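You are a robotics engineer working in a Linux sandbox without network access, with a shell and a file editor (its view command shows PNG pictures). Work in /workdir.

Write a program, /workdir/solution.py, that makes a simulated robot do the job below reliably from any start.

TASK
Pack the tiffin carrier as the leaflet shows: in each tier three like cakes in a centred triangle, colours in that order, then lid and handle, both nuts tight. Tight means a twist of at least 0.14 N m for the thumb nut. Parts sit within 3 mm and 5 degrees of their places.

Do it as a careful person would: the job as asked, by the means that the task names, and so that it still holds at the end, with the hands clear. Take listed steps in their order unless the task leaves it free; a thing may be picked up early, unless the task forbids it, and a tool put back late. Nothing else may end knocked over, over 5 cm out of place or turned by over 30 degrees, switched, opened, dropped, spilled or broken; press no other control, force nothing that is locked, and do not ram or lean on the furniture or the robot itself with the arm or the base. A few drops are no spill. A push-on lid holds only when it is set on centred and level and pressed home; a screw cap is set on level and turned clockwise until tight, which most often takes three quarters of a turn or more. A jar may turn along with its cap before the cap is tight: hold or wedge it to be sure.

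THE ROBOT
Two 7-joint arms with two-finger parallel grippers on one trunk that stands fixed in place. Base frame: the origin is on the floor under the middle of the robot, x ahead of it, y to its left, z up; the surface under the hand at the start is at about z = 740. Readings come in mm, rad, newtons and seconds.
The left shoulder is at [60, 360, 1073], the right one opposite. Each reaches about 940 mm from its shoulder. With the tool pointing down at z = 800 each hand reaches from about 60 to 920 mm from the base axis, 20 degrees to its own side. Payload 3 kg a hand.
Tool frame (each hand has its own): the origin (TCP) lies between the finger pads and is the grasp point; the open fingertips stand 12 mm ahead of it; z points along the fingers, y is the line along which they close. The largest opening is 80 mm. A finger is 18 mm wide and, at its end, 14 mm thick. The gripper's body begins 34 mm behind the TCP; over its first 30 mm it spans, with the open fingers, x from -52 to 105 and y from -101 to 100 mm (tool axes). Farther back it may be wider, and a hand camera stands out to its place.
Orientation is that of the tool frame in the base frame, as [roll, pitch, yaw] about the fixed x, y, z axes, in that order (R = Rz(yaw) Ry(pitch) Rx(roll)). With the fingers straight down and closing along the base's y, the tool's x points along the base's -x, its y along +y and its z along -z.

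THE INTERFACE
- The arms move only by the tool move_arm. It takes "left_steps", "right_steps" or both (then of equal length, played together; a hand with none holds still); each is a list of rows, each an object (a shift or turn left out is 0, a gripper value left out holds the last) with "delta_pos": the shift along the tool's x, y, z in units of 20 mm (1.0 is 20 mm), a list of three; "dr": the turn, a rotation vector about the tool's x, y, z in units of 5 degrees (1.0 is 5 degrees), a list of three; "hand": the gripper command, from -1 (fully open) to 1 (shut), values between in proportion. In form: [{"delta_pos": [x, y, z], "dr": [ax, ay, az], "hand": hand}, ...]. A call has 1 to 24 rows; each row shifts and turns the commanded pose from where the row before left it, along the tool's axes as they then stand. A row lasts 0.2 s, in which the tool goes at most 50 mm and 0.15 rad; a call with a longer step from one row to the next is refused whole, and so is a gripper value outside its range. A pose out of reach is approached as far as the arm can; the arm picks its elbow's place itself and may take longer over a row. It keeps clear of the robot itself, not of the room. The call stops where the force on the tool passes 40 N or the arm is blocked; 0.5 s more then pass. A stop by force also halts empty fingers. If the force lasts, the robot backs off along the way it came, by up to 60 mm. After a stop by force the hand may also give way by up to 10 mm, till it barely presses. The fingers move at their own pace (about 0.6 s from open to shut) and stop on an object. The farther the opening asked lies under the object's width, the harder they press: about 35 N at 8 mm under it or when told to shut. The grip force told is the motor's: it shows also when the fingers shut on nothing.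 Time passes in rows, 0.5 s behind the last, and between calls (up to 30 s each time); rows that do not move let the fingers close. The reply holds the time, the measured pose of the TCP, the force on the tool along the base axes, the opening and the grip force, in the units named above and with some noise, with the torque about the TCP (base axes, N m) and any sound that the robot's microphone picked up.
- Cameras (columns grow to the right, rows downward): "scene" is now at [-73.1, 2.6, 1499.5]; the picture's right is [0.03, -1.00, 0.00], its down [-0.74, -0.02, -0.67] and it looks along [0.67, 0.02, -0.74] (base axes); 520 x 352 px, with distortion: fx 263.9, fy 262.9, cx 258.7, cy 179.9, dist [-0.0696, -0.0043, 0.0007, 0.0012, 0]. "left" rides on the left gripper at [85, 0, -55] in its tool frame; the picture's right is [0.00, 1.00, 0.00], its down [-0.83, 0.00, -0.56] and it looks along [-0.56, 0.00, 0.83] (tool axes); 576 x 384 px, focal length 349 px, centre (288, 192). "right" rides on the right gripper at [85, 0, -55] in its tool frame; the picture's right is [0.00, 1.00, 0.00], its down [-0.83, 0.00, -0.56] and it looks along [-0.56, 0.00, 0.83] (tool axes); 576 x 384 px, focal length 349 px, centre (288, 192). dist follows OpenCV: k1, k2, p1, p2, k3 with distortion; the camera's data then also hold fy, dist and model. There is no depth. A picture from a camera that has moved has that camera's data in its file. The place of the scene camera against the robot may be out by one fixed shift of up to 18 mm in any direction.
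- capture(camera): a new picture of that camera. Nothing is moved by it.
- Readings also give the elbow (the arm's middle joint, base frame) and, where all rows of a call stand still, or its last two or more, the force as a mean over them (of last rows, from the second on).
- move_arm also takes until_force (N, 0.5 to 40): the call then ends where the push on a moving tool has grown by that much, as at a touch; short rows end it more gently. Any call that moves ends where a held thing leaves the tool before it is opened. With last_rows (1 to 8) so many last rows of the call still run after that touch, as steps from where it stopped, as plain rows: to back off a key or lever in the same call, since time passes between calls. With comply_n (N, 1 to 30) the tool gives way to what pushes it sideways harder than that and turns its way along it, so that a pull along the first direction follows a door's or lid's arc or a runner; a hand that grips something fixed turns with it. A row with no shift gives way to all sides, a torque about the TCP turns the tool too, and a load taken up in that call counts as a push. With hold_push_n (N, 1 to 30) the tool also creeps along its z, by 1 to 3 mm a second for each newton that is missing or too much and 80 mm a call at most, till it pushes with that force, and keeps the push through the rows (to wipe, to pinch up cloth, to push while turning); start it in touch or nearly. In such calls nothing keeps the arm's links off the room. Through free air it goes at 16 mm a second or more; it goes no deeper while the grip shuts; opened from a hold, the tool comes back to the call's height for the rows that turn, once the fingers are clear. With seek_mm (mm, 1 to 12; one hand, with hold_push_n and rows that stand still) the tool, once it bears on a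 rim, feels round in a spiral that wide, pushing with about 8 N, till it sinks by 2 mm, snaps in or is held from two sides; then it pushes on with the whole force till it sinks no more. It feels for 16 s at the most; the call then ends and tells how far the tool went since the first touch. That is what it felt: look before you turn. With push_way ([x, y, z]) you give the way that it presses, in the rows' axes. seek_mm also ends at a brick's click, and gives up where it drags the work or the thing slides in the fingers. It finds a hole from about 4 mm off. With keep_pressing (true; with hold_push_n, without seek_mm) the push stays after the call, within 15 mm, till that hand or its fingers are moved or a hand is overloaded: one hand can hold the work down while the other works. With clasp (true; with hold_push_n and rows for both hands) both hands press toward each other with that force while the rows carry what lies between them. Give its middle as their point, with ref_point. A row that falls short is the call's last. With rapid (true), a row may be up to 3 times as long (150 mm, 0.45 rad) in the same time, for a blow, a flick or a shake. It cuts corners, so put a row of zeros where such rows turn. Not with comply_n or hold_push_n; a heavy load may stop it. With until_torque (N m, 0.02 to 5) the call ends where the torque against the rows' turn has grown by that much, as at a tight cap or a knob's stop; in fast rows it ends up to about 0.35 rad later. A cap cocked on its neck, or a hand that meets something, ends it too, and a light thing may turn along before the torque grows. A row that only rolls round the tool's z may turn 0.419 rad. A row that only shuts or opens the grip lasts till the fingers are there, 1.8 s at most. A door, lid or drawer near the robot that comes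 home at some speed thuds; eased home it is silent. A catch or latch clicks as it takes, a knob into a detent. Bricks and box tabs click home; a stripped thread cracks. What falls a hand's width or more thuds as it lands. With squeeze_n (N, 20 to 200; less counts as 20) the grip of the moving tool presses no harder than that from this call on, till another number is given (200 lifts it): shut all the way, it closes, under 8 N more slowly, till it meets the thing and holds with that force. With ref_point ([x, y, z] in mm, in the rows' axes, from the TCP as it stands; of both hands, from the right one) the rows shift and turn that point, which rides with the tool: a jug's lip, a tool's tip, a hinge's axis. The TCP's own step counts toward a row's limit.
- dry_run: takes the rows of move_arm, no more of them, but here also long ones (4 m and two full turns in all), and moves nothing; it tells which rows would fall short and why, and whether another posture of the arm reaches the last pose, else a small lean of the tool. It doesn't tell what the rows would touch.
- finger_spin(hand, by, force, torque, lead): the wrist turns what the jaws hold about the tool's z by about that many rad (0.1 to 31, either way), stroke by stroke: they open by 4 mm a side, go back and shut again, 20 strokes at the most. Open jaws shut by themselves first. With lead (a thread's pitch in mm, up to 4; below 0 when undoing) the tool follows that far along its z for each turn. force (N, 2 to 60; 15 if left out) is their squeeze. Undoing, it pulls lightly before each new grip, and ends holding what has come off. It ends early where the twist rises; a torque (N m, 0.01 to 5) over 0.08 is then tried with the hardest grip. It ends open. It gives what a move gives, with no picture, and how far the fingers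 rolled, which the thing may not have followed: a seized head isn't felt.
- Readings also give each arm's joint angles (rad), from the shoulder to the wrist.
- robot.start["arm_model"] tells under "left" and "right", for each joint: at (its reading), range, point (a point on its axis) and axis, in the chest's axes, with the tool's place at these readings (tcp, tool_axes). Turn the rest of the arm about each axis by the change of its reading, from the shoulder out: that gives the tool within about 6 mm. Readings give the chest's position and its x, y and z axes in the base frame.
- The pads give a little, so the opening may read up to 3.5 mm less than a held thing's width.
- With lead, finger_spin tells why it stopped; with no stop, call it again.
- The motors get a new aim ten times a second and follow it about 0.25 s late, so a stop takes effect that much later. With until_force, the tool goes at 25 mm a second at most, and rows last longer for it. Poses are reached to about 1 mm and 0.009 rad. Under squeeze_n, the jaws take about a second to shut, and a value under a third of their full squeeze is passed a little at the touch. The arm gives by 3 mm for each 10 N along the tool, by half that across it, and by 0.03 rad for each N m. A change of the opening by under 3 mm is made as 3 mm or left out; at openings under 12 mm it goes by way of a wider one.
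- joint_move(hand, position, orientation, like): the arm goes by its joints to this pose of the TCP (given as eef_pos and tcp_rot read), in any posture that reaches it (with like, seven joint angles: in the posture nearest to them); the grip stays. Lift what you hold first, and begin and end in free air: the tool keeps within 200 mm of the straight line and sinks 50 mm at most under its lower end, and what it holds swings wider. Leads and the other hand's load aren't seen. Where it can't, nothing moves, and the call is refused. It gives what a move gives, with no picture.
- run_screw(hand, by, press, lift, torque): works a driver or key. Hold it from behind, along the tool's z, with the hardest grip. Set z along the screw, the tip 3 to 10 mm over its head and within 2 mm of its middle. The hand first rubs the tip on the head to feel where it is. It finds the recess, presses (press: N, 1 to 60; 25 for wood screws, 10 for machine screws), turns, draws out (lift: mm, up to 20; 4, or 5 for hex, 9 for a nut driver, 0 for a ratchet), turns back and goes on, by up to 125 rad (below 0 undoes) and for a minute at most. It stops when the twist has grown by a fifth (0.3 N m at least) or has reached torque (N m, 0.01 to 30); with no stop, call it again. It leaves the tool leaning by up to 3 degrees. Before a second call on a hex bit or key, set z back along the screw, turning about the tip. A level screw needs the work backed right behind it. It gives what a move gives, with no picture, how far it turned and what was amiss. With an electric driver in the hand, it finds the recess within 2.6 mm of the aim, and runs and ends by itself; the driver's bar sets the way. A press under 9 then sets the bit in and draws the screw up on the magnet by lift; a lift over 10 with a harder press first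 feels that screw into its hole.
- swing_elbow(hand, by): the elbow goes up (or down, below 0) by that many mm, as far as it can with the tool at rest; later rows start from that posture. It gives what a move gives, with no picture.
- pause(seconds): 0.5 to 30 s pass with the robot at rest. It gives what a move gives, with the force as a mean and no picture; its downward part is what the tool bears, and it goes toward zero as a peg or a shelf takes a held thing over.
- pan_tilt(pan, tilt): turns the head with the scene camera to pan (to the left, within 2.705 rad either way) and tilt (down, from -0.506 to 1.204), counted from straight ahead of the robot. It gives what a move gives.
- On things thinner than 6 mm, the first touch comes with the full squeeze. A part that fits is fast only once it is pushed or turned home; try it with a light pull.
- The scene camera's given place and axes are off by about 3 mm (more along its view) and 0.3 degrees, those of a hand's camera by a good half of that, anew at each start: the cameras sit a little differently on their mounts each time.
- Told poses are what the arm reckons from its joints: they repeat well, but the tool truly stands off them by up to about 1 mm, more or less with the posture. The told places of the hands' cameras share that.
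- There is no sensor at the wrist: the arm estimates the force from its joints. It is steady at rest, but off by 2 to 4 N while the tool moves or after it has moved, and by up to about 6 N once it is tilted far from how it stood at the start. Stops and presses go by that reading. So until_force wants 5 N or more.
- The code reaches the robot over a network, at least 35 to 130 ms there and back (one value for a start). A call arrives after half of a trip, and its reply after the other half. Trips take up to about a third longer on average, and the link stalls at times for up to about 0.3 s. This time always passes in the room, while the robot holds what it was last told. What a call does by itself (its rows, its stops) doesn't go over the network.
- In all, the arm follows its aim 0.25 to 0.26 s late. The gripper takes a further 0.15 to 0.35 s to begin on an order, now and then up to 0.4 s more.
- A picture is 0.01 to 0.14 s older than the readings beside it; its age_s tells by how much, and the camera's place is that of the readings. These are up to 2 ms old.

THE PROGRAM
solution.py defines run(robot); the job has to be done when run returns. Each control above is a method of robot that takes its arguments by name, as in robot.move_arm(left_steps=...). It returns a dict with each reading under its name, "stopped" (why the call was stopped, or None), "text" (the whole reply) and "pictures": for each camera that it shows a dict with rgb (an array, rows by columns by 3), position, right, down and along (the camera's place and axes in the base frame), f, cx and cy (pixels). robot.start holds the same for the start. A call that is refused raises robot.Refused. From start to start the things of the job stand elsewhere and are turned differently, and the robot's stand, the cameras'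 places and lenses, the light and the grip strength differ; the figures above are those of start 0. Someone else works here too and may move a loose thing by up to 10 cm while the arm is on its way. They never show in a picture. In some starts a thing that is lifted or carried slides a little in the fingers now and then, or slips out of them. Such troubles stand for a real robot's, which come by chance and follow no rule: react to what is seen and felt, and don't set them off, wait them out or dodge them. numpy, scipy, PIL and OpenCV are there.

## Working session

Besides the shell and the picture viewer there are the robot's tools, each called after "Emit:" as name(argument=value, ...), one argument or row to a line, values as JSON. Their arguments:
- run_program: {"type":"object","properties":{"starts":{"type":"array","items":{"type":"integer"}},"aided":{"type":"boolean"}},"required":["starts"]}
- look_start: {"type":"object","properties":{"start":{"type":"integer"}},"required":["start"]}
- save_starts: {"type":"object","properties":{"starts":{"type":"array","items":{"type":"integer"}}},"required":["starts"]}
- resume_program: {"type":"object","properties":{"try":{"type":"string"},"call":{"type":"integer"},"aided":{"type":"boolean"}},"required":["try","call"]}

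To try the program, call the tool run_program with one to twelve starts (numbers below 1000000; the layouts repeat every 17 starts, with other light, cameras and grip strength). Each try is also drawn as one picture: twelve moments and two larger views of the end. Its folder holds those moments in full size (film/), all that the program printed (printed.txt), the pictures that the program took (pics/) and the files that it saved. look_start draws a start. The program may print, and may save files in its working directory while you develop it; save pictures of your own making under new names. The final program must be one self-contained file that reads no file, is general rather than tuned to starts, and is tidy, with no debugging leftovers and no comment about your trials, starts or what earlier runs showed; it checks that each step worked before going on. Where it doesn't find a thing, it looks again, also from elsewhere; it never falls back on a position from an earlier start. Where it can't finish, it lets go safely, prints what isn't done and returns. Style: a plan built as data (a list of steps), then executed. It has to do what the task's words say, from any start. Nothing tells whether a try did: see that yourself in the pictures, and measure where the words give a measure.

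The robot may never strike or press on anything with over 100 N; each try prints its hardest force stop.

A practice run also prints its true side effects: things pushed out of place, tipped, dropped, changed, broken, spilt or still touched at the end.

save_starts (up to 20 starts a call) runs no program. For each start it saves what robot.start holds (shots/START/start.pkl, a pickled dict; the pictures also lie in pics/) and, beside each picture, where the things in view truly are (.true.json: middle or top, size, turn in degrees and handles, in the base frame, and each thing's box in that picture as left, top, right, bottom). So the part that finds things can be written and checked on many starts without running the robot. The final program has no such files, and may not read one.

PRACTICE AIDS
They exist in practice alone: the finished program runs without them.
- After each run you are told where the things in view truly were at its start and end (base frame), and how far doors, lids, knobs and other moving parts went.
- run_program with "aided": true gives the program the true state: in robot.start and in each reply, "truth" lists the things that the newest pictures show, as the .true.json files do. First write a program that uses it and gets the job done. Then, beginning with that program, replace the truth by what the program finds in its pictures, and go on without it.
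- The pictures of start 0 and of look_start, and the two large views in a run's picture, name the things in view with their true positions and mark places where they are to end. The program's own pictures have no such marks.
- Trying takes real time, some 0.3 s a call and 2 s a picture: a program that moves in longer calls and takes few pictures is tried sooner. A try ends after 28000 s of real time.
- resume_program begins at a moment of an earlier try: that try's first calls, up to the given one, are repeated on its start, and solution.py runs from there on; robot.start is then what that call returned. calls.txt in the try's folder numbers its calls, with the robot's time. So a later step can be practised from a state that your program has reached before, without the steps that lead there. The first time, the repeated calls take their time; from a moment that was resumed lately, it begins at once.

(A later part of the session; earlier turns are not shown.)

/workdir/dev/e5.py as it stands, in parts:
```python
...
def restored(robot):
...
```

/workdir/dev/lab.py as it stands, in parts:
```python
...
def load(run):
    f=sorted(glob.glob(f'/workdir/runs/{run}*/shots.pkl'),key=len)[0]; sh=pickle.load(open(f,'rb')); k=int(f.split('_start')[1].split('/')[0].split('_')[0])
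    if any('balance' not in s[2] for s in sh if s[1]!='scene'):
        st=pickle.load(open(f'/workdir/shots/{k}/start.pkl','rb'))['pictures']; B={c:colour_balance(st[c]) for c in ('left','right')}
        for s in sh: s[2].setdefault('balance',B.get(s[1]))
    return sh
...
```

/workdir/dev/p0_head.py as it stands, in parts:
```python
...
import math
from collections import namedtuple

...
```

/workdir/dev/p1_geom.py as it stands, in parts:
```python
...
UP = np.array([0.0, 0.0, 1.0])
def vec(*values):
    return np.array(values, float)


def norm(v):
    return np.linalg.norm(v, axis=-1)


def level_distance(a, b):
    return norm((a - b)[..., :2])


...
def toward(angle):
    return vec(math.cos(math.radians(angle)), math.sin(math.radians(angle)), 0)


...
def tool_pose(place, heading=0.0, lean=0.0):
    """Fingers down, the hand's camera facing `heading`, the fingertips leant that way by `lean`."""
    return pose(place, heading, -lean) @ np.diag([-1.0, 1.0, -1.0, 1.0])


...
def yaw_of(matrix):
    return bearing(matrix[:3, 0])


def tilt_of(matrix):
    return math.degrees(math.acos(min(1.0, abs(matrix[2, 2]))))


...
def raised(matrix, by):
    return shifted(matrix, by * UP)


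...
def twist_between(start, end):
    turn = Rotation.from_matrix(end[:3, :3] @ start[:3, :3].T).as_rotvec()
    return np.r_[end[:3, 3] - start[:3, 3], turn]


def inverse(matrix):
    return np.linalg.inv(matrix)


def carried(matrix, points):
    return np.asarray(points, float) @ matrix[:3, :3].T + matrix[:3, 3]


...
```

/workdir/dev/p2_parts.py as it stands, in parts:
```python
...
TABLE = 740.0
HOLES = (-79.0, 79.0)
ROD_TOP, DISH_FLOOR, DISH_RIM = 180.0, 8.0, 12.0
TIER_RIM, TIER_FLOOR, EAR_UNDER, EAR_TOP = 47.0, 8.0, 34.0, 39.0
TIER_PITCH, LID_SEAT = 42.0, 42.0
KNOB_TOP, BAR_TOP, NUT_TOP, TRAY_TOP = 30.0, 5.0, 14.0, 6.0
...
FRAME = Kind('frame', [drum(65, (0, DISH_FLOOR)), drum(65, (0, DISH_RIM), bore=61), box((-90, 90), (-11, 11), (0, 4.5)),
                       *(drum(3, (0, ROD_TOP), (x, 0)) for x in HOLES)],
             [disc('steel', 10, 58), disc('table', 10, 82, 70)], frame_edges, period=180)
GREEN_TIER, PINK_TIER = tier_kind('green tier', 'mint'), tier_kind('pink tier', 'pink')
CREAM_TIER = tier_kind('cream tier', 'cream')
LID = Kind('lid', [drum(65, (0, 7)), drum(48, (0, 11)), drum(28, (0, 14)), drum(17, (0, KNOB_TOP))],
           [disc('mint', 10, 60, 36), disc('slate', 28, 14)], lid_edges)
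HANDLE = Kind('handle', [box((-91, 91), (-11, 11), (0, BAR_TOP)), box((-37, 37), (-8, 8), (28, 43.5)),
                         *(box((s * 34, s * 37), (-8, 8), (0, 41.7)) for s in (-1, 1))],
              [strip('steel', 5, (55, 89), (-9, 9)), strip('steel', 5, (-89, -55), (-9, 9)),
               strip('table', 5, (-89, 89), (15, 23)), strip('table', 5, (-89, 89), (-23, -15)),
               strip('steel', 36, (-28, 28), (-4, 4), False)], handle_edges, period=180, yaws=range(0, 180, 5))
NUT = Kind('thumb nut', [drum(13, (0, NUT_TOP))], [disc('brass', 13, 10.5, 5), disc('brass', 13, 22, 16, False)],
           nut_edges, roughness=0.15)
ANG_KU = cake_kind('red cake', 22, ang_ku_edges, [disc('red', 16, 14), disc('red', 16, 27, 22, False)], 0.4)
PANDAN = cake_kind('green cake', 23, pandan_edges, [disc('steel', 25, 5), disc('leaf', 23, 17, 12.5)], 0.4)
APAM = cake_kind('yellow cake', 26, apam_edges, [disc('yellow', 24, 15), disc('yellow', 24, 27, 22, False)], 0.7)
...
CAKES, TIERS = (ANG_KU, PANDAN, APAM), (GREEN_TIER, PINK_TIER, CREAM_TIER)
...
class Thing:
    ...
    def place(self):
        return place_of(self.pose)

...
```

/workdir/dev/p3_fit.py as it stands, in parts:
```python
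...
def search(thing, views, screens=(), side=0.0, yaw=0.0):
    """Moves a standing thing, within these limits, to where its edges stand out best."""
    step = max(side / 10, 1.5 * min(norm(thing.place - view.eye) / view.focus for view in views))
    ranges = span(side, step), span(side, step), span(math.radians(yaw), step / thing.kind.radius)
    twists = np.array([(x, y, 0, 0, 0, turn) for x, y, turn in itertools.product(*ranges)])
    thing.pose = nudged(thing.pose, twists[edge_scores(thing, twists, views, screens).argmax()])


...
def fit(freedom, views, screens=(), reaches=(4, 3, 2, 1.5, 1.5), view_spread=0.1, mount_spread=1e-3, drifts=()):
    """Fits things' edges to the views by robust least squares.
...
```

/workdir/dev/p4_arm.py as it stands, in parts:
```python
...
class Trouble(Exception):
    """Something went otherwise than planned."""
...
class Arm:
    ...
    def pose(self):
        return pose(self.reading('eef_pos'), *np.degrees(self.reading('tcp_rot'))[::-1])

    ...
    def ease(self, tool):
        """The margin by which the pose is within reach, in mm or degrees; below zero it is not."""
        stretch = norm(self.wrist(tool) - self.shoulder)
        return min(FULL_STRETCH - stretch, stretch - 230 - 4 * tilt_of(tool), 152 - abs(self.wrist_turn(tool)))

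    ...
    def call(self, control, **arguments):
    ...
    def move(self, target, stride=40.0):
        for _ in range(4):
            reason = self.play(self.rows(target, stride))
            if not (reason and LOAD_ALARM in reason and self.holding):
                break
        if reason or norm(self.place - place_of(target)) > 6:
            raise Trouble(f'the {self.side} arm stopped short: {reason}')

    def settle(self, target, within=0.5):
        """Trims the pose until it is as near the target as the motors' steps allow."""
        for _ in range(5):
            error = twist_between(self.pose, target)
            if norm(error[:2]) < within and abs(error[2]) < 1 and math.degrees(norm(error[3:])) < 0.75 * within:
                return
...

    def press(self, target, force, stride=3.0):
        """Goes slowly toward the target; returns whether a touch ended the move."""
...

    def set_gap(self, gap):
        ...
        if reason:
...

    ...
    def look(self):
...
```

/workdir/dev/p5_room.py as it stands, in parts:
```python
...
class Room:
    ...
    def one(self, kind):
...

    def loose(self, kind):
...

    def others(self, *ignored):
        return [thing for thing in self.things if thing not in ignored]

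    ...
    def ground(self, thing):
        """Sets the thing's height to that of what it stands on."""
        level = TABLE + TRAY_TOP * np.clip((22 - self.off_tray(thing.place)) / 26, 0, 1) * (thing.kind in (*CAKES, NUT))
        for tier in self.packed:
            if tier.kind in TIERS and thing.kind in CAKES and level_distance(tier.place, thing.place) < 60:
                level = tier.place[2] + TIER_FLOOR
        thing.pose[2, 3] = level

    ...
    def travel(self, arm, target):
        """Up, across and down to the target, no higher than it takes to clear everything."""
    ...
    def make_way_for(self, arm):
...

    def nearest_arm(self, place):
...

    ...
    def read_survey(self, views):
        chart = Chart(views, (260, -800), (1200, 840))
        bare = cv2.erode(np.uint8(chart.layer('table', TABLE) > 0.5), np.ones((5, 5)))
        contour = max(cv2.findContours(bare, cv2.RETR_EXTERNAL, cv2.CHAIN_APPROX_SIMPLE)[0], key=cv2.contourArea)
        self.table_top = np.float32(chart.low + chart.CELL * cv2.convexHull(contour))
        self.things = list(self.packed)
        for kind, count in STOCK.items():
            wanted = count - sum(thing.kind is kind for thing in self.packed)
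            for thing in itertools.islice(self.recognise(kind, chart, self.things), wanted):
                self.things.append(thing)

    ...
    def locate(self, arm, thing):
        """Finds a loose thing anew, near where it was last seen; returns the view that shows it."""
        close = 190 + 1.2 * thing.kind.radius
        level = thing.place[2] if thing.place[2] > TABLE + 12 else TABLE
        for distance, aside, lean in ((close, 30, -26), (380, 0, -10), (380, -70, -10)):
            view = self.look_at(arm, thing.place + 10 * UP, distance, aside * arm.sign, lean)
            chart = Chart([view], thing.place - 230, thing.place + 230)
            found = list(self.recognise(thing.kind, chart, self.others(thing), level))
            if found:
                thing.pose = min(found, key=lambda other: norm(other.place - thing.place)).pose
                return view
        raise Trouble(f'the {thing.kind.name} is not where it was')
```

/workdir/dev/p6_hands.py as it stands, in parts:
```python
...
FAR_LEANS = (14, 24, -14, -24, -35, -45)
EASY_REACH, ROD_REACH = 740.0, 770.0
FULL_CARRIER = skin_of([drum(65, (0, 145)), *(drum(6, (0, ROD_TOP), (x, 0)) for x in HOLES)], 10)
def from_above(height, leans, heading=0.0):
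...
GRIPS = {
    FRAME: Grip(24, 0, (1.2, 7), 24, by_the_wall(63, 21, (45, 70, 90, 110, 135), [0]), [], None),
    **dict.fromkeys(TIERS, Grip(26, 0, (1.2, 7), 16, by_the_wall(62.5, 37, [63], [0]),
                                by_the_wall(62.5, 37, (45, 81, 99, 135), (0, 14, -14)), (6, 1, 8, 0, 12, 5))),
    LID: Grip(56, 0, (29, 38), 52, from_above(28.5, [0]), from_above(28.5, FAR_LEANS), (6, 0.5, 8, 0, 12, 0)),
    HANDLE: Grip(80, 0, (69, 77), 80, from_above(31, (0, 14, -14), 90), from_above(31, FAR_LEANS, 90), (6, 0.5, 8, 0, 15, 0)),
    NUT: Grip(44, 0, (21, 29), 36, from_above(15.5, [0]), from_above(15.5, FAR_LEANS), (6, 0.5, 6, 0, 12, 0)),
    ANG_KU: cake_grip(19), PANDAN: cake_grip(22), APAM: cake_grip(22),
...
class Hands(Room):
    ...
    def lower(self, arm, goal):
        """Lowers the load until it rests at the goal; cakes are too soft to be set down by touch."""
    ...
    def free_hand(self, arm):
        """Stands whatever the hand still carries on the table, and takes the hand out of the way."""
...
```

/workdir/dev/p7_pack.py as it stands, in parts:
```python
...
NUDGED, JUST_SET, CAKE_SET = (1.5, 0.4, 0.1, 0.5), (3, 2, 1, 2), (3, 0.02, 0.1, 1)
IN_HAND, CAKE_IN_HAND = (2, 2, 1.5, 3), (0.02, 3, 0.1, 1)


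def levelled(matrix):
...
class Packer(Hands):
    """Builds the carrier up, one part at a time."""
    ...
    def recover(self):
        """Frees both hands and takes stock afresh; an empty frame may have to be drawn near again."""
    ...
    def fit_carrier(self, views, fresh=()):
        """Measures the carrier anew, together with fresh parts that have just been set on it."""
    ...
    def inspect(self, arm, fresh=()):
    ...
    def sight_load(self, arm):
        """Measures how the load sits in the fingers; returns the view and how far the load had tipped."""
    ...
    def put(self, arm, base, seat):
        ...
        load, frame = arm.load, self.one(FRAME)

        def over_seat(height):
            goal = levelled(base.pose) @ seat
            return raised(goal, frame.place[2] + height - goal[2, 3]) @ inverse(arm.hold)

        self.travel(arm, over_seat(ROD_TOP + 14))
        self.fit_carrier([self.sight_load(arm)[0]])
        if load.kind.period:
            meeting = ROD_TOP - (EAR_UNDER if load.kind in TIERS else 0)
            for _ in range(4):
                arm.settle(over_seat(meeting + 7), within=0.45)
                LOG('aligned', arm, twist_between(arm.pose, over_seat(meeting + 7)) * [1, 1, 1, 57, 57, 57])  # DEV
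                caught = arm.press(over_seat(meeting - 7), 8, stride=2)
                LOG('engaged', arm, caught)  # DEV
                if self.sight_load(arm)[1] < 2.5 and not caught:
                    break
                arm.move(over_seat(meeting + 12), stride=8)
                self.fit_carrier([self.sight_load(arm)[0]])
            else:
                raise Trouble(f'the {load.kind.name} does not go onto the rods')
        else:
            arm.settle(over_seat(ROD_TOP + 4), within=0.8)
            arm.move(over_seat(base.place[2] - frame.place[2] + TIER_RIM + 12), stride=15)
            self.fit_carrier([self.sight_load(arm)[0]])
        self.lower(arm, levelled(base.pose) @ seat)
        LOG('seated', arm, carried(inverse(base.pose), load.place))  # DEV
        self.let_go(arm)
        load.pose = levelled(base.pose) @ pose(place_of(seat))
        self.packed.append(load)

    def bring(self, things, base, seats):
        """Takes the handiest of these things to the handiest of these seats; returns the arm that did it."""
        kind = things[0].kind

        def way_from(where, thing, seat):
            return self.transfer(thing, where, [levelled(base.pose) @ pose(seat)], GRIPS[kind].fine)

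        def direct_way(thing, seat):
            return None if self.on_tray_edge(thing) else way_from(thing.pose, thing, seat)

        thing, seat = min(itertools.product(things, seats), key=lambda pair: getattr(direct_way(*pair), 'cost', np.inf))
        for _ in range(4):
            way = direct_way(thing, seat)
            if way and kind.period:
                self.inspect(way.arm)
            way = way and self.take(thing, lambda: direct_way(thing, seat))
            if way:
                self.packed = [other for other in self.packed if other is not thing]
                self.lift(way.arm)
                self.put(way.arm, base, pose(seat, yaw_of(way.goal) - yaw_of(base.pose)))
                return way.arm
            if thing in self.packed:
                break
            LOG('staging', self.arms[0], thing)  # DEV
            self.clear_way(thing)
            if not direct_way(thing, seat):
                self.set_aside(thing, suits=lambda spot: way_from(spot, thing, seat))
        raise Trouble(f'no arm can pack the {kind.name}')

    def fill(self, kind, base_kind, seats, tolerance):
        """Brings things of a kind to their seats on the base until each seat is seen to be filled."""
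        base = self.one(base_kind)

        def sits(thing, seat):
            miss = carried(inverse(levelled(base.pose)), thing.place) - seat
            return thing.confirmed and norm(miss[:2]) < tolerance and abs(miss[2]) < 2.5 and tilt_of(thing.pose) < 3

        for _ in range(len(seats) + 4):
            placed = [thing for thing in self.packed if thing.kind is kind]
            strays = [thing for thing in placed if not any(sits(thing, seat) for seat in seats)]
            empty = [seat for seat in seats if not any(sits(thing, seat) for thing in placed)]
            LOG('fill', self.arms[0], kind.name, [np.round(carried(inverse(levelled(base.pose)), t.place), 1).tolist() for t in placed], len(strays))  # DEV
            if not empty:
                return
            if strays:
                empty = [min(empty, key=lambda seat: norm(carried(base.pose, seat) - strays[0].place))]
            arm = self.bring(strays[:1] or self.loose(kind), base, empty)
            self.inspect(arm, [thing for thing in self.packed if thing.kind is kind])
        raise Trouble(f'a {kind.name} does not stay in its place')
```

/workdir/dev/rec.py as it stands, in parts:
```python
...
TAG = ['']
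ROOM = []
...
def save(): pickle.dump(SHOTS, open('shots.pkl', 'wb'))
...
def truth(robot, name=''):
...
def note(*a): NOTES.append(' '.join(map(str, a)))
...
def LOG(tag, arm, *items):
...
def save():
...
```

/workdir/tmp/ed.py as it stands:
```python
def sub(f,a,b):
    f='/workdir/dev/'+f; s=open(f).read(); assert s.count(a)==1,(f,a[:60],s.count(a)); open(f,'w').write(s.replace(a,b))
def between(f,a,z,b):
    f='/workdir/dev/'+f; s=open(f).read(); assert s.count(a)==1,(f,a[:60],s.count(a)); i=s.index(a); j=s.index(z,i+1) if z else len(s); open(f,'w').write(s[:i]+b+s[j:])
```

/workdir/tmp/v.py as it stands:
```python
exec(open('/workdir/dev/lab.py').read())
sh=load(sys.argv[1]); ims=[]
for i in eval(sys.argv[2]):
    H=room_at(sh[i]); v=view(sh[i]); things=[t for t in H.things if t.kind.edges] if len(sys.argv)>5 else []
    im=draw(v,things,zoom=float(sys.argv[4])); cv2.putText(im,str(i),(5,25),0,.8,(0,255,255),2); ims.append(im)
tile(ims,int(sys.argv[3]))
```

```bash
cd /workdir; sed 's/<[lr][a-z]* joints allow[^>]*>//' runs/035_start3/log.txt | cut -c1-220; cat runs/035_start3/notes.txt | cut -c1-200;  grep -n "handle" runs/032_start3/notes.txt | cut -c1-200; awk '$2>1225 && $2<1262' runs/032_start3/log.txt | cut -c1-140;  python tmp/v.py 035_start3 "[2,3]" 2 1.2 e
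```

```text
[-1] 1300.2 l move_arm n14   -> [ 625.1   71.4 1039.9] h -17.2 t 21.9 F [ 1.4  0.9 -0.7] M [ 0.1  -0.01  0.14] gap 79.8 grip 0.0   <stops so far: 1, the hardest at 40 N>
[0] 1303.8 l move_arm n14   -> [ 612.6   64.8 1039.3] h -107.3 t 21.8 F [ 3.6  0.9 -1.2] M [-0.05  0.19  0.13] gap 79.8 grip 0.1   <stops so far: 1, the hardest at 40 N>
[1] 1309.3 l move_arm n22   -> [630.4 483.3 961.2] h 42.0 t 25.9 F [ 1.1  1.3 -0.4] M [-0.1  -0.03  0.11] gap 79.8 grip 0.1   <stops so far: 1, the hardest at 40 N>
[2] 1312.0 l move_arm n6   -> [622.4 477.7 820.5] h 46.3 t 0.1 F [ 1.6  1.2 -1.4] M [-0.18  0.02 -0.09] gap 79.8 grip 0.0   <stops so far: 1, the hardest at 40 N>
[2] 1313.1 l move_arm n2 [80.0]  -> [622.4 477.6 820.4] h 46.3 t 0.1 F [ 1.6  1.4 -1.6] M [-0.2   0.02 -0.09] gap 79.8 grip 0.1   <stops so far: 1, the hardest at 40 N>
[3] 1314.7 l move_arm n4   -> [623.3 477.7 798.9] h 46.8 t 0.1 F [ 1.4  1.7 -0.5] M [-0.12 -0.04 -0.12] gap 79.8 grip 0.0   <stops so far: 1, the hardest at 40 N>
[3] 1317.6 l move_arm n11  {'until_force': 8} -> [623.6 477.9 771.2] h 46.8 t 0.1 F [2.4 1.6 0.3] M [-0.15  0.04 -0.01] gap 79.8 grip 0.0   <stops so far: 1, the hardest at 40 N>
[3] 1319.5 l move_arm n2 [0.0]  -> [623.5 477.8 771.2] h 46.8 t 0.1 F [2.6 1.8 0.2] M [-0.11  0.14 -0.07] gap 73.9 grip 24.0   <stops so far: 1, the hardest at 40 N>
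[3] 1321.0 l move_arm n4   -> [623.3 478.4 796. ] h 46.8 t 0.1 F [ 2.2  2.1 -3.9] M [-0.08  0.1  -0.05] gap 73.9 grip 24.0   <stops so far: 1, the hardest at 40 N>
[3] 1323.0 l move_arm n8   -> [623.3 478.2 894. ] h 46.8 t 0.2 F [0.8 2.1 0.1] M [-0.3   0.07 -0.16] gap 0.0 grip 5.2 stopped in row 5 (left hand): the held thing left the tool; the commanded pose is now the measured one
[-1] 1297s l fill gap 79.8 grip 0.0 Fz -1.3 handle
        []
        0
[1] 1304s l carrier gap 79.8 grip 0.1 Fz -1.2 frame [615.96  73.88 740.02] yaw -89.0  tilt 0.0 sup 0.94/326
        lid [617.49  74.62 874.03] yaw -88.8  tilt 0.3 sup 0.96/366
[3] 1313s l under gap 79.8 grip 0.1 Fz -1.6 handle [623.06 477.67 739.69] yaw 136.7 in hand [-0.66 -0.56 80.71] tilt 0.0 sup 1.00/100
        handle [623.16 478.   739.72] yaw 136.7 in hand [-0.97 -0.4  80.68] tilt 0.0 sup 1.00/236
[3] 1320s l taken gap 73.9 grip 24.0 Fz 0.2 handle [623.12 477.86 740.  ] yaw 136.7 in hand [ 0.19  0.27 31.2 ] tilt 0.1 sup 1.00/100
        5.11
1:[9] 50s l under gap 80.0 grip 0.0 Fz -0.1 handle [613.98  95.02 738.85] yaw 91.5 in hand [-0.05  1.32 81.25] tilt 0.0 sup 0.97/945
2:        handle [615.74  95.08 737.5 ] yaw 91.4 in hand [-1.82  1.34 82.59] tilt 0.0 sup 1.00/236
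3:[9] 56s l taken gap 73.9 grip 23.7 Fz -0.8 handle [615.09  95.08 740.  ] yaw 91.5 in hand [-0.44  0.66 30.9 ] tilt 0.1 sup 0.97/945
317:[144] 1251s l under gap 79.8 grip 0.1 Fz -0.1 handle [640.37 460.73 739.69] yaw 136.6 in hand [-0.49 -0.13 81.61] tilt 0.0 sup 0.97/691
318:        handle [640.27 461.24 739.74] yaw 136.6 in hand [-0.8   0.29 81.56] tilt 0.0 sup 1.00/236
319:[144] 1258s l taken gap 73.9 grip 24.2 Fz 0.1 handle [640.32 461.02 740.  ] yaw 136.6 in hand [ 0.04 -0.08 30.4 ] tilt 0.1 sup 0.97/691
321:[145] 1271s l sight gap 73.9 grip 23.9 Fz -2.5 handle [616.32  74.43 933.  ] yaw -88.6 in hand [ 0.04 -0.08 30.4 ] tilt 0.2 sup 0.97/691
322:        handle [616.1   74.56 933.07] yaw -88.9 in hand [-0.18 -0.22 30.33] tilt 0.4 sup 0.97/239
323:        handle [616.11  74.87 933.09] yaw -88.6 in hand [-0.16 -0.53 30.31] tilt 0.2 sup 0.98/241
328:[146] 1278s l sight gap 73.9 grip 24.3 Fz -0.7 handle [615.8   73.96 913.57] yaw -88.9 in hand [-0.18 -0.22 30.33] tilt 0.4 sup 0.97/691
329:        handle [615.86  73.78 913.54] yaw -88.9 in hand [-0.11 -0.04 30.37] tilt 0.5 sup 0.97/238
330:        handle [615.86  73.78 913.53] yaw -89.0 in hand [-0.12 -0.04 30.37] tilt 0.5 sup 0.96/237
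334:        handle [615.77  74.89 903.42] yaw -88.6  tilt 0.2 sup 0.98/554
[138] 1225.9 l move_arm n2 [52.0]  -> [615.5  73.9 902.8] h -38.8 t 0.2 F [2.1 3.5 0.7] M [-0.27  0.19  0.13] gap 51.8 grip 0.1   <stops so 
[138] 1227.5 l move_arm n5   -> [615.3  74.5 947.8] h -38.8 t 0.2 F [ 0.6  1.5 -2.4] M [-0.23  0.05  0.07] gap 51.8 grip 0.2   <stops so far
[138] 1229.5 l move_arm n7   -> [ 624.8   72.4 1040.5] h -17.6 t 21.8 F [ 2.1  1.  -2.2] M [-0.03  0.09  0.03] gap 51.8 grip 0.0   <stops so
[138] 1230.9 l move_arm n2 [80.0]  -> [ 624.9   72.4 1040.5] h -17.6 t 21.8 F [ 2.1  0.8 -2.2] M [-0.01  0.09  0.02] gap 79.8 grip 0.0   <st
[139] 1234.3 l move_arm n13   -> [ 614.2   64.8 1040.5] h -107.0 t 22.1 F [ 3.8  2.7 -0.3] M [-0.21  0.2   0.13] gap 79.8 grip 0.0   <stops 
[140] 1237.9 l move_arm n13   -> [ 625.2   72.1 1039. ] h -17.1 t 21.8 F [ 1.   1.1 -0.7] M [-0.12  0.09  0.03] gap 79.8 grip 0.0   <stops s
[141] 1241.5 l move_arm n14   -> [ 612.6   64.2 1038.7] h -107.2 t 21.9 F [ 1.1  2.4 -0.4] M [-0.17  0.08 -0.01] gap 79.8 grip 0.1   <stops 
[142] 1246.9 l move_arm n22   -> [646.9 467.5 959.1] h 40.0 t 26.0 F [ 0.7  0.6 -0.1] M [-0.07 -0.12  0.02] gap 79.8 grip 0.1   <stops so fa
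[143] 1249.7 l move_arm n6   -> [639.9 460.5 821.4] h 46.5 t 0.0 F [ 1.6  1.1 -0.3] M [-0.13  0.02 -0.12] gap 79.8 grip 0.0   <stops so far:
[143] 1250.7 l move_arm n2 [80.0]  -> [639.9 460.5 821.3] h 46.5 t 0.0 F [ 1.4  1.4 -0.1] M [-0.2  -0.01 -0.04] gap 79.8 grip 0.1   <stops s
[144] 1252.4 l move_arm n4   -> [641.1 460.8 798.7] h 46.5 t 0.0 F [ 1.6  1.5 -0.4] M [ 0.01  0.01 -0.17] gap 79.8 grip 0.1   <stops so far:
[144] 1255.2 l move_arm n11  {'until_force': 8} -> [639.6 462.3 771.1] h 46.5 t 0.0 F [1.  1.5 1.2] M [0.09 0.02 0.16] gap 79.8 grip 0.0   <
[144] 1256.2 l move_arm n2   -> [640.3 461.  770.3] h 46.6 t 0.0 F [0.8 2.7 0.1] M [-0.38 -0.03  0.05] gap 79.8 grip 0.0   <stops so far: 1,
[144] 1258.1 l move_arm n2 [0.0]  -> [640.3 461.1 770.4] h 46.6 t 0.0 F [0.7 2.5 0.1] M [-0.35 -0.09  0.04] gap 73.9 grip 24.2   <stops so f
[144] 1259.5 l move_arm n4   -> [640.8 460.8 795.4] h 46.6 t 0.0 F [ 2.2  1.8 -2.6] M [-0.11  0.17 -0.14] gap 73.9 grip 23.9   <stops so far
```

View /workdir/tmp/s.png

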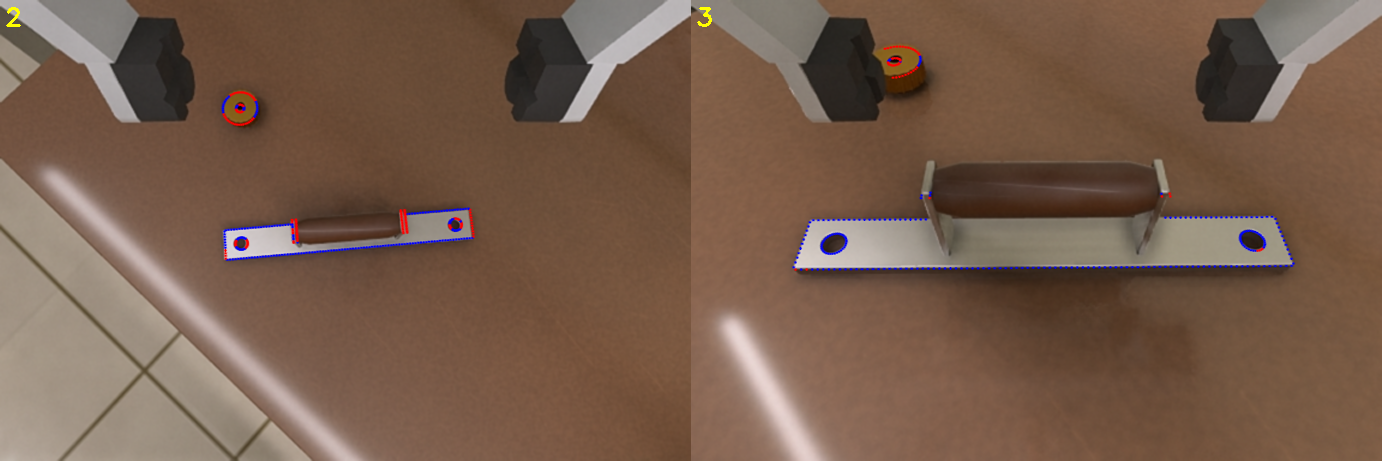

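```bash
cd /workdir; python - <<'E'
exec(open('tmp/ed.py').read())
sub('p2_parts.py','TIER_PITCH, LID_SEAT = 42.0, 42.0','TIER_PITCH, HANDLE_SEAT, NUT_START, THREAD_PITCH = 42.0, 164.0, 176.0, 1.0')
sub('p5_room.py','''        """Sets the thing's height to that of what it stands on."""
''','''        """Sets the height of a cake or a loose part to that of what it stands on."""
        if thing in self.packed and thing.kind not in CAKES:
            return
''')
sub('p5_room.py',"level = thing.place[2] if thing.place[2] > TABLE + 12 else TABLE","level = thing.place[2] if thing in self.packed else TABLE")
between('p7_pack.py','        if load.kind.period:\n            meeting','        self.lower(arm, levelled','''        if load.kind in ON_RODS:
            meeting = ROD_TOP - (EAR_UNDER if load.kind in TIERS else 0)
            for _ in range(4):
                arm.settle(over_seat(meeting + 7), within=0.45)
                LOG('aligned', arm, twist_between(arm.pose, over_seat(meeting + 7)) * [1, 1, 1, 57, 57, 57])  # DEV
                caught = arm.press(over_seat(meeting - ON_RODS[load.kind]), 8, stride=2)
                LOG('engaged', arm, caught)  # DEV
                if self.sight_load(arm)[1] < 2.5 and not caught:
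                    break
                arm.move(over_seat(meeting + 12), stride=8)
                self.fit_carrier([self.sight_load(arm)[0]])
            else:
                raise Trouble(f'the {load.kind.name} does not go onto the rods')
        else:
            arm.settle(over_seat(ROD_TOP + 4), within=0.8)
            arm.move(over_seat(base.place[2] - frame.place[2] + TIER_RIM + 12), stride=15)
            self.fit_carrier([self.sight_load(arm)[0]])
''')
E
sed -n '/def put/,/def bring/p' dev/p7_pack.py
```

```text
    def put(self, arm, base, seat):
        """Brings the load over its seat, aligns it by sight and lowers it there."""
        load, frame = arm.load, self.one(FRAME)

        def over_seat(height):
            goal = levelled(base.pose) @ seat
            return raised(goal, frame.place[2] + height - goal[2, 3]) @ inverse(arm.hold)

        self.travel(arm, over_seat(ROD_TOP + 14))
        self.fit_carrier([self.sight_load(arm)[0]])
        if load.kind in ON_RODS:
            meeting = ROD_TOP - (EAR_UNDER if load.kind in TIERS else 0)
            for _ in range(4):
                arm.settle(over_seat(meeting + 7), within=0.45)
                LOG('aligned', arm, twist_between(arm.pose, over_seat(meeting + 7)) * [1, 1, 1, 57, 57, 57])  # DEV
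                caught = arm.press(over_seat(meeting - ON_RODS[load.kind]), 8, stride=2)
                LOG('engaged', arm, caught)  # DEV
                if self.sight_load(arm)[1] < 2.5 and not caught:
                    break
                arm.move(over_seat(meeting + 12), stride=8)
                self.fit_carrier([self.sight_load(arm)[0]])
            else:
                raise Trouble(f'the {load.kind.name} does not go onto the rods')
        else:
            arm.settle(over_seat(ROD_TOP + 4), within=0.8)
            arm.move(over_seat(base.place[2] - frame.place[2] + TIER_RIM + 12), stride=15)
            self.fit_carrier([self.sight_load(arm)[0]])
        self.lower(arm, levelled(base.pose) @ seat)
        LOG('seated', arm, carried(inverse(base.pose), load.place))  # DEV
        self.let_go(arm)
        load.pose = levelled(base.pose) @ pose(place_of(seat))
        self.packed.append(load)

    def bring(self, things, base, seats):
```

```bash
cd /workdir; python - <<'E'
exec(open('tmp/ed.py').read())
between('p7_pack.py','        if load.kind in ON_RODS:','        else:\n            arm.settle(over_seat(ROD_TOP + 4)','''        if load.kind.period or load.kind is NUT:
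            meeting = ROD_TOP - (EAR_UNDER if load.kind in TIERS else 0)
            for _ in range(4):
                arm.settle(over_seat(meeting + 7), within=0.45)
                LOG('aligned', arm, twist_between(arm.pose, over_seat(meeting + 7)) * [1, 1, 1, 57, 57, 57])  # DEV
                caught = arm.press(over_seat(meeting - 7), 6 if load.kind is NUT else 8, stride=2)
                LOG('engaged', arm, caught, load)  # DEV
                tipped, sunk = self.sight_load(arm)[1], frame.place[2] + meeting - load.place[2]
                if tipped < 2.5 and (sunk > 2 if load.kind is NUT else not caught):
                    break
                arm.move(over_seat(meeting + 12), stride=8)
                self.fit_carrier([self.sight_load(arm)[0]])
            else:
                raise Trouble(f'the {load.kind.name} does not go onto the rods')
''')
sub('p7_pack.py',"        self.lower(arm, levelled(base.pose) @ seat)\n","        if load.kind is not NUT:\n            self.lower(arm, levelled(base.pose) @ seat)\n")
sub('p7_pack.py',"            if way and kind.period:\n","            if way and (kind.period or kind is NUT):\n")
between('p7_pack.py','    def fill(self',None,'''    def fill(self, kind, base_kind, seats):
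        """Brings things of a kind to their seats on the base until each seat is seen to be filled."""
        base, tries = self.one(base_kind), Counter()

        def sits(thing, seat):
            miss = carried(inverse(levelled(base.pose)), thing.place) - seat
            tolerance = 1.8 if kind in CAKES and not tries[thing] else 2.5
            return thing.confirmed and norm(miss[:2]) < tolerance and abs(miss[2]) < 2.5 and tilt_of(thing.pose) < 3

        placed = self.packed_of(kind)
        if placed:
            self.inspect(self.nearest_arm(base.place), placed)
        for _ in range(len(seats) + 5):
            strays = [thing for thing in placed if not any(sits(thing, seat) for seat in seats)]
            empty = [seat for seat in seats if not any(sits(thing, seat) for thing in placed)]
            LOG('fill', self.arms[0], kind.name, [np.round(carried(inverse(levelled(base.pose)), t.place), 1).tolist() for t in placed], len(strays))  # DEV
            if not empty:
                return
            if strays:
                empty = [min(empty, key=lambda seat: norm(carried(base.pose, seat) - strays[0].place))]
                tries[strays[0]] += 1
            arm = self.bring(strays[:1] or self.loose(kind), base, empty)
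            placed = self.packed_of(kind)
            self.inspect(arm, placed)
        raise Trouble(f'a {kind.name} does not stay in its place')

    def sight_nut(self, arm, nut, tool):
        """Measures a nut on its rod from both ends of a stroke; returns how far it stands over the handle."""
        views, handle = [], self.one(HANDLE)
        for turn in (STROKE, 0):
            self.travel(arm, raised(tool @ pose(yaw=turn), 45))
            views.append(arm.look())
        search(nut, views, side=7)
        search(handle, views, [nut], side=7)
        fit({nut: (3, 5, 1, 1), handle: JUST_SET}, views, view_spread=0.2)
        LOG('nut', arm, nut, handle)  # DEV
        if not nut.confirmed:
            self.packed.remove(nut)
            raise Trouble('the thumb nut is not on its rod')
        return nut.place[2] - handle.place[2] - BAR_TOP

    def fasten(self, x):
        """Sets a nut on the rod at x and turns it tight, in strokes that keep the fingers off the handle."""
        frame = self.one(FRAME)

        def nut_on_rod():
            rod = carried(frame.pose, (x, 0, 0))
            return next((nut for nut in self.packed_of(NUT) if level_distance(nut.place, rod) < 20), None)

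        def grasp(heading):
            return tool_pose(nut.place + NUT_GRIP * UP, heading + STROKE / 2)

        if not nut_on_rod():
            self.bring(self.loose(NUT), frame, [vec(x, 0, NUT_START)])
        nut = nut_on_rod()
        arm, heading = max(itertools.product(self.arms, (yaw_of(frame.pose), yaw_of(frame.pose) + 180)),
                           key=lambda way: min(way[0].ease(grasp(way[1] - turn)) for turn in (0, STROKE / 2, STROKE)))
        self.make_way_for(arm)
        arm.set_gap(GRIPS[NUT].opened)
        self.sight_nut(arm, nut, grasp(heading))
        arm.settle(raised(grasp(heading), 15), within=0.8)
        if arm.press(grasp(heading), 8):
            raise Trouble('the fingers met something above the thumb nut')
        arm.settle(grasp(heading))
        stalls = 0
        for _ in range(40):
            reply = arm.call('finger_spin', hand=arm.side, by=math.radians(STROKE), torque=TIGHT, lead=THREAD_PITCH)
            nut.pose = raised(nut.pose, -THREAD_PITCH * reply['fingers rolled'] / math.tau)
            LOG('stroke', arm, reply['fingers rolled'], reply['stopped'], {k: v for k, v in reply.items() if not k.startswith(('left', 'right', 'truth', 'text', 'chest', 'head', 'pict', 'stops', 'time', 'fingers', 'stopped'))})  # DEV
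            stalls = stalls + 1 if reply['fingers rolled'] < 0.9 * math.radians(STROKE) else 0
            if stalls == 2:
                break
            arm.move(grasp(heading))
        arm.move(raised(arm.pose, 45), stride=12)
        if stalls < 2 or self.sight_nut(arm, nut, grasp(heading)) > 1.5:
            raise Trouble('the thumb nut is not tight on the handle')

    def withdraw(self):
        for arm in self.arms:
            self.free_hand(arm)
''')
sub('p5_room.py','''    def others(self''','''    def packed_of(self, kind):
        return [thing for thing in self.packed if thing.kind is kind]

    def others(self''')
sub('p5_room.py',"wanted = count - sum(thing.kind is kind for thing in self.packed)","wanted = count - len(self.packed_of(kind))")
sub('p0_head.py','from collections import namedtuple','from collections import Counter, namedtuple')
sub('p7_pack.py','''CAKE_IN_HAND = (2, 2, 1.5, 3), (0.02, 3, 0.1, 1)
''','''CAKE_IN_HAND = (2, 2, 1.5, 3), (0.02, 3, 0.1, 1)
STROKE, TIGHT = 114.0, 0.2
''')
sub('p6_hands.py',"from_above(15.5, [0]), from_above(15.5, FAR_LEANS)","from_above(NUT_GRIP, [0]), from_above(NUT_GRIP, FAR_LEANS)")
sub('p6_hands.py',"EASY_REACH, ROD_REACH = 740.0, 770.0","EASY_REACH, ROD_REACH, NUT_GRIP = 740.0, 770.0, 15.5")
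open('dev/p8_plan.py','w').write('''

# ---------------------------------------------------------------- the plan

Step = namedtuple('Step', 'name action arguments', defaults=[()])
TRIANGLE = [26 * toward(angle) + TIER_FLOOR * UP for angle in (90, 210, 330)]
TRIES = 5

PLAN = [
    Step('find the parts', Packer.find_parts),
    Step('stand the frame within reach', Packer.ready_frame),
    Step('green tier onto the rods', Packer.fill, (GREEN_TIER, FRAME, [DISH_FLOOR * UP])),
    Step('three red cakes', Packer.fill, (ANG_KU, GREEN_TIER, TRIANGLE)),
    Step('pink tier onto the rods', Packer.fill, (PINK_TIER, FRAME, [(DISH_FLOOR + TIER_PITCH) * UP])),
    Step('three green cakes', Packer.fill, (PANDAN, PINK_TIER, TRIANGLE)),
    Step('cream tier onto the rods', Packer.fill, (CREAM_TIER, FRAME, [(DISH_FLOOR + 2 * TIER_PITCH) * UP])),
    Step('three yellow cakes', Packer.fill, (APAM, CREAM_TIER, TRIANGLE)),
    Step('lid', Packer.fill, (LID, CREAM_TIER, [TIER_PITCH * UP])),
    Step('handle', Packer.fill, (HANDLE, FRAME, [HANDLE_SEAT * UP])),
    Step('first thumb nut', Packer.fasten, (HOLES[0],)),
    Step('second thumb nut', Packer.fasten, (HOLES[1],)),
]


def carry_out(packer, step):
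    """Does a step, taking stock afresh after each setback; returns whether it got done."""
    TAG[0] = step.name  # DEV
    for setbacks in range(TRIES):
        try:
            if setbacks:
                packer.recover()
            step.action(packer, *step.arguments)
            return True
        except Trouble as trouble:
            print(f'{step.name}: {trouble}')
            note('TROUBLE', packer.arms[0].readings['time'], trouble)  # DEV
    return False


def run(robot):
    packer = Packer(robot)
    ROOM.append(packer)  # DEV
    undone = list(itertools.dropwhile(functools.partial(carry_out, packer), PLAN))
    packer.withdraw()
    print('Not done: ' + ', '.join(step.name for step in undone) if undone else 'The carrier is packed.')
''')
E
cat > dev/e5_body.py <<'E'
def run(robot):
    H = restored(robot); frame = H.one(FRAME); handle = H.one(HANDLE)
    try:
        H.packed.remove(handle); handle.pose = pose((624, 477, 740), -43)
        for step in PLAN[-3:]:
            print(step.name, carry_out(H, step), H.arms[0].readings['time'])
            print([(t['name'][-4:], t['centre'], t['foot_top_z'], t['yaw']) for t in truth(robot) if t['foot_top_z'][1] > 900 and 'leaf' not in t['name']])
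        H.withdraw()
    finally:
        save()
E
cat dev/state3.py dev/e5_body.py > dev/e5.py; sh dev/build.sh e5.py
```

```text
(no output)
```

Emit:
resume_program(
  try="032_start3",
  call=714,
  aided=true,
)

```text
start 3: the program ran to its end; ended at 2031 s after 210 calls; force stops 0; side effects: none; picture: runs/036_start3/film.png
truly, at the start (base frame, mm): tiffin frame middle [761.0, 92.0, 830.0], turned -88.0 degrees; tiffin tier middle [811.0, 326.0, 763.0], turned 4.0 degrees; ang ku cake middle [525.0, -186.0, 751.0], turned -134.0 degrees; ang ku cake middle [540.0, -92.0, 754.0], turned 90.0 degrees; ang ku cake middle [609.0, -64.0, 757.0], turned 110.0 degrees; tiffin tier middle [850.0, -154.0, 763.0], turned -7.0 degrees; pandan cup cake middle [809.0, -271.0, 751.0], turned 151.0 degrees; pandan cup cake middle [872.0, 22.0, 751.0], turned -144.0 degrees; pandan cup cake middle [603.0, -175.0, 757.0], turned -107.0 degrees; tiffin tier middle [788.0, 557.0, 763.0], turned -101.0 degrees; apam cake middle [601.0, -343.0, 759.0], turned 25.0 degrees; apam cake middle [547.0, 71.0, 753.0], turned -128.0 degrees; apam cake middle [757.0, -377.0, 753.0], turned -94.0 degrees; tiffin lid middle [600.0, 304.0, 755.0], turned -79.0 degrees; tiffin handle middle [616.0, 95.0, 762.0], turned -88.0 degrees; thumb nut middle [898.0, 168.0, 747.0], turned 61.0 degrees
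truly, at the end (base frame, mm): tiffin frame middle [616.0, 74.0, 830.0], turned -90.0 degrees; tiffin tier middle [616.0, 74.0, 771.0], turned -89.0 degrees; tiffin tier middle [615.0, 74.0, 813.0], turned 90.0 degrees; tiffin tier middle [617.0, 75.0, 855.0], turned -90.0 degrees; tiffin lid middle [618.0, 75.0, 889.0], turned -78.0 degrees; tiffin handle middle [616.0, 74.0, 926.0], turned -89.0 degrees; thumb nut middle [616.0, 153.0, 917.0], turned 144.0 degrees; thumb nut middle [617.0, -5.0, 917.0], turned -87.0 degrees
handle True 1345.7
[('rame', [617.0, 73.0, 830.0], [740.0, 920.0], -89.0), (' lid', [618.0, 74.0, 889.0], [874.0, 904.0], -78.0), ('ndle', [616.0, 73.0, 926.0], [904.0, 948.0], -89.0)]
first thumb nut True 1676.8
[('rame', [615.0, 73.0, 830.0], [740.0, 920.0], -89.0), (' lid', [617.0, 75.0, 889.0], [874.0, 904.0], -78.0), ('ndle', [616.0, 73.0, 926.0], [904.0, 948.0], -89.0), (' nut', [614.0, 152.0, 917.0], [910.0, 924.0], 144.0)]
second thumb nut True 2025.6
[('rame', [616.0, 74.0, 830.0], [740.0, 920.0], -90.0), (' lid', [618.0, 75.0, 889.0], [874.0, 904.0], -78.0), ('ndle', [616.0, 74.0, 926.0], [904.0, 948.0], -89.0), (' nut', [616.0, 153.0, 917.0], [910.0, 924.0], 144.0), (' nut', [617.0, -5.0, 917.0], [910.0, 924.0], -87.0)]
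```

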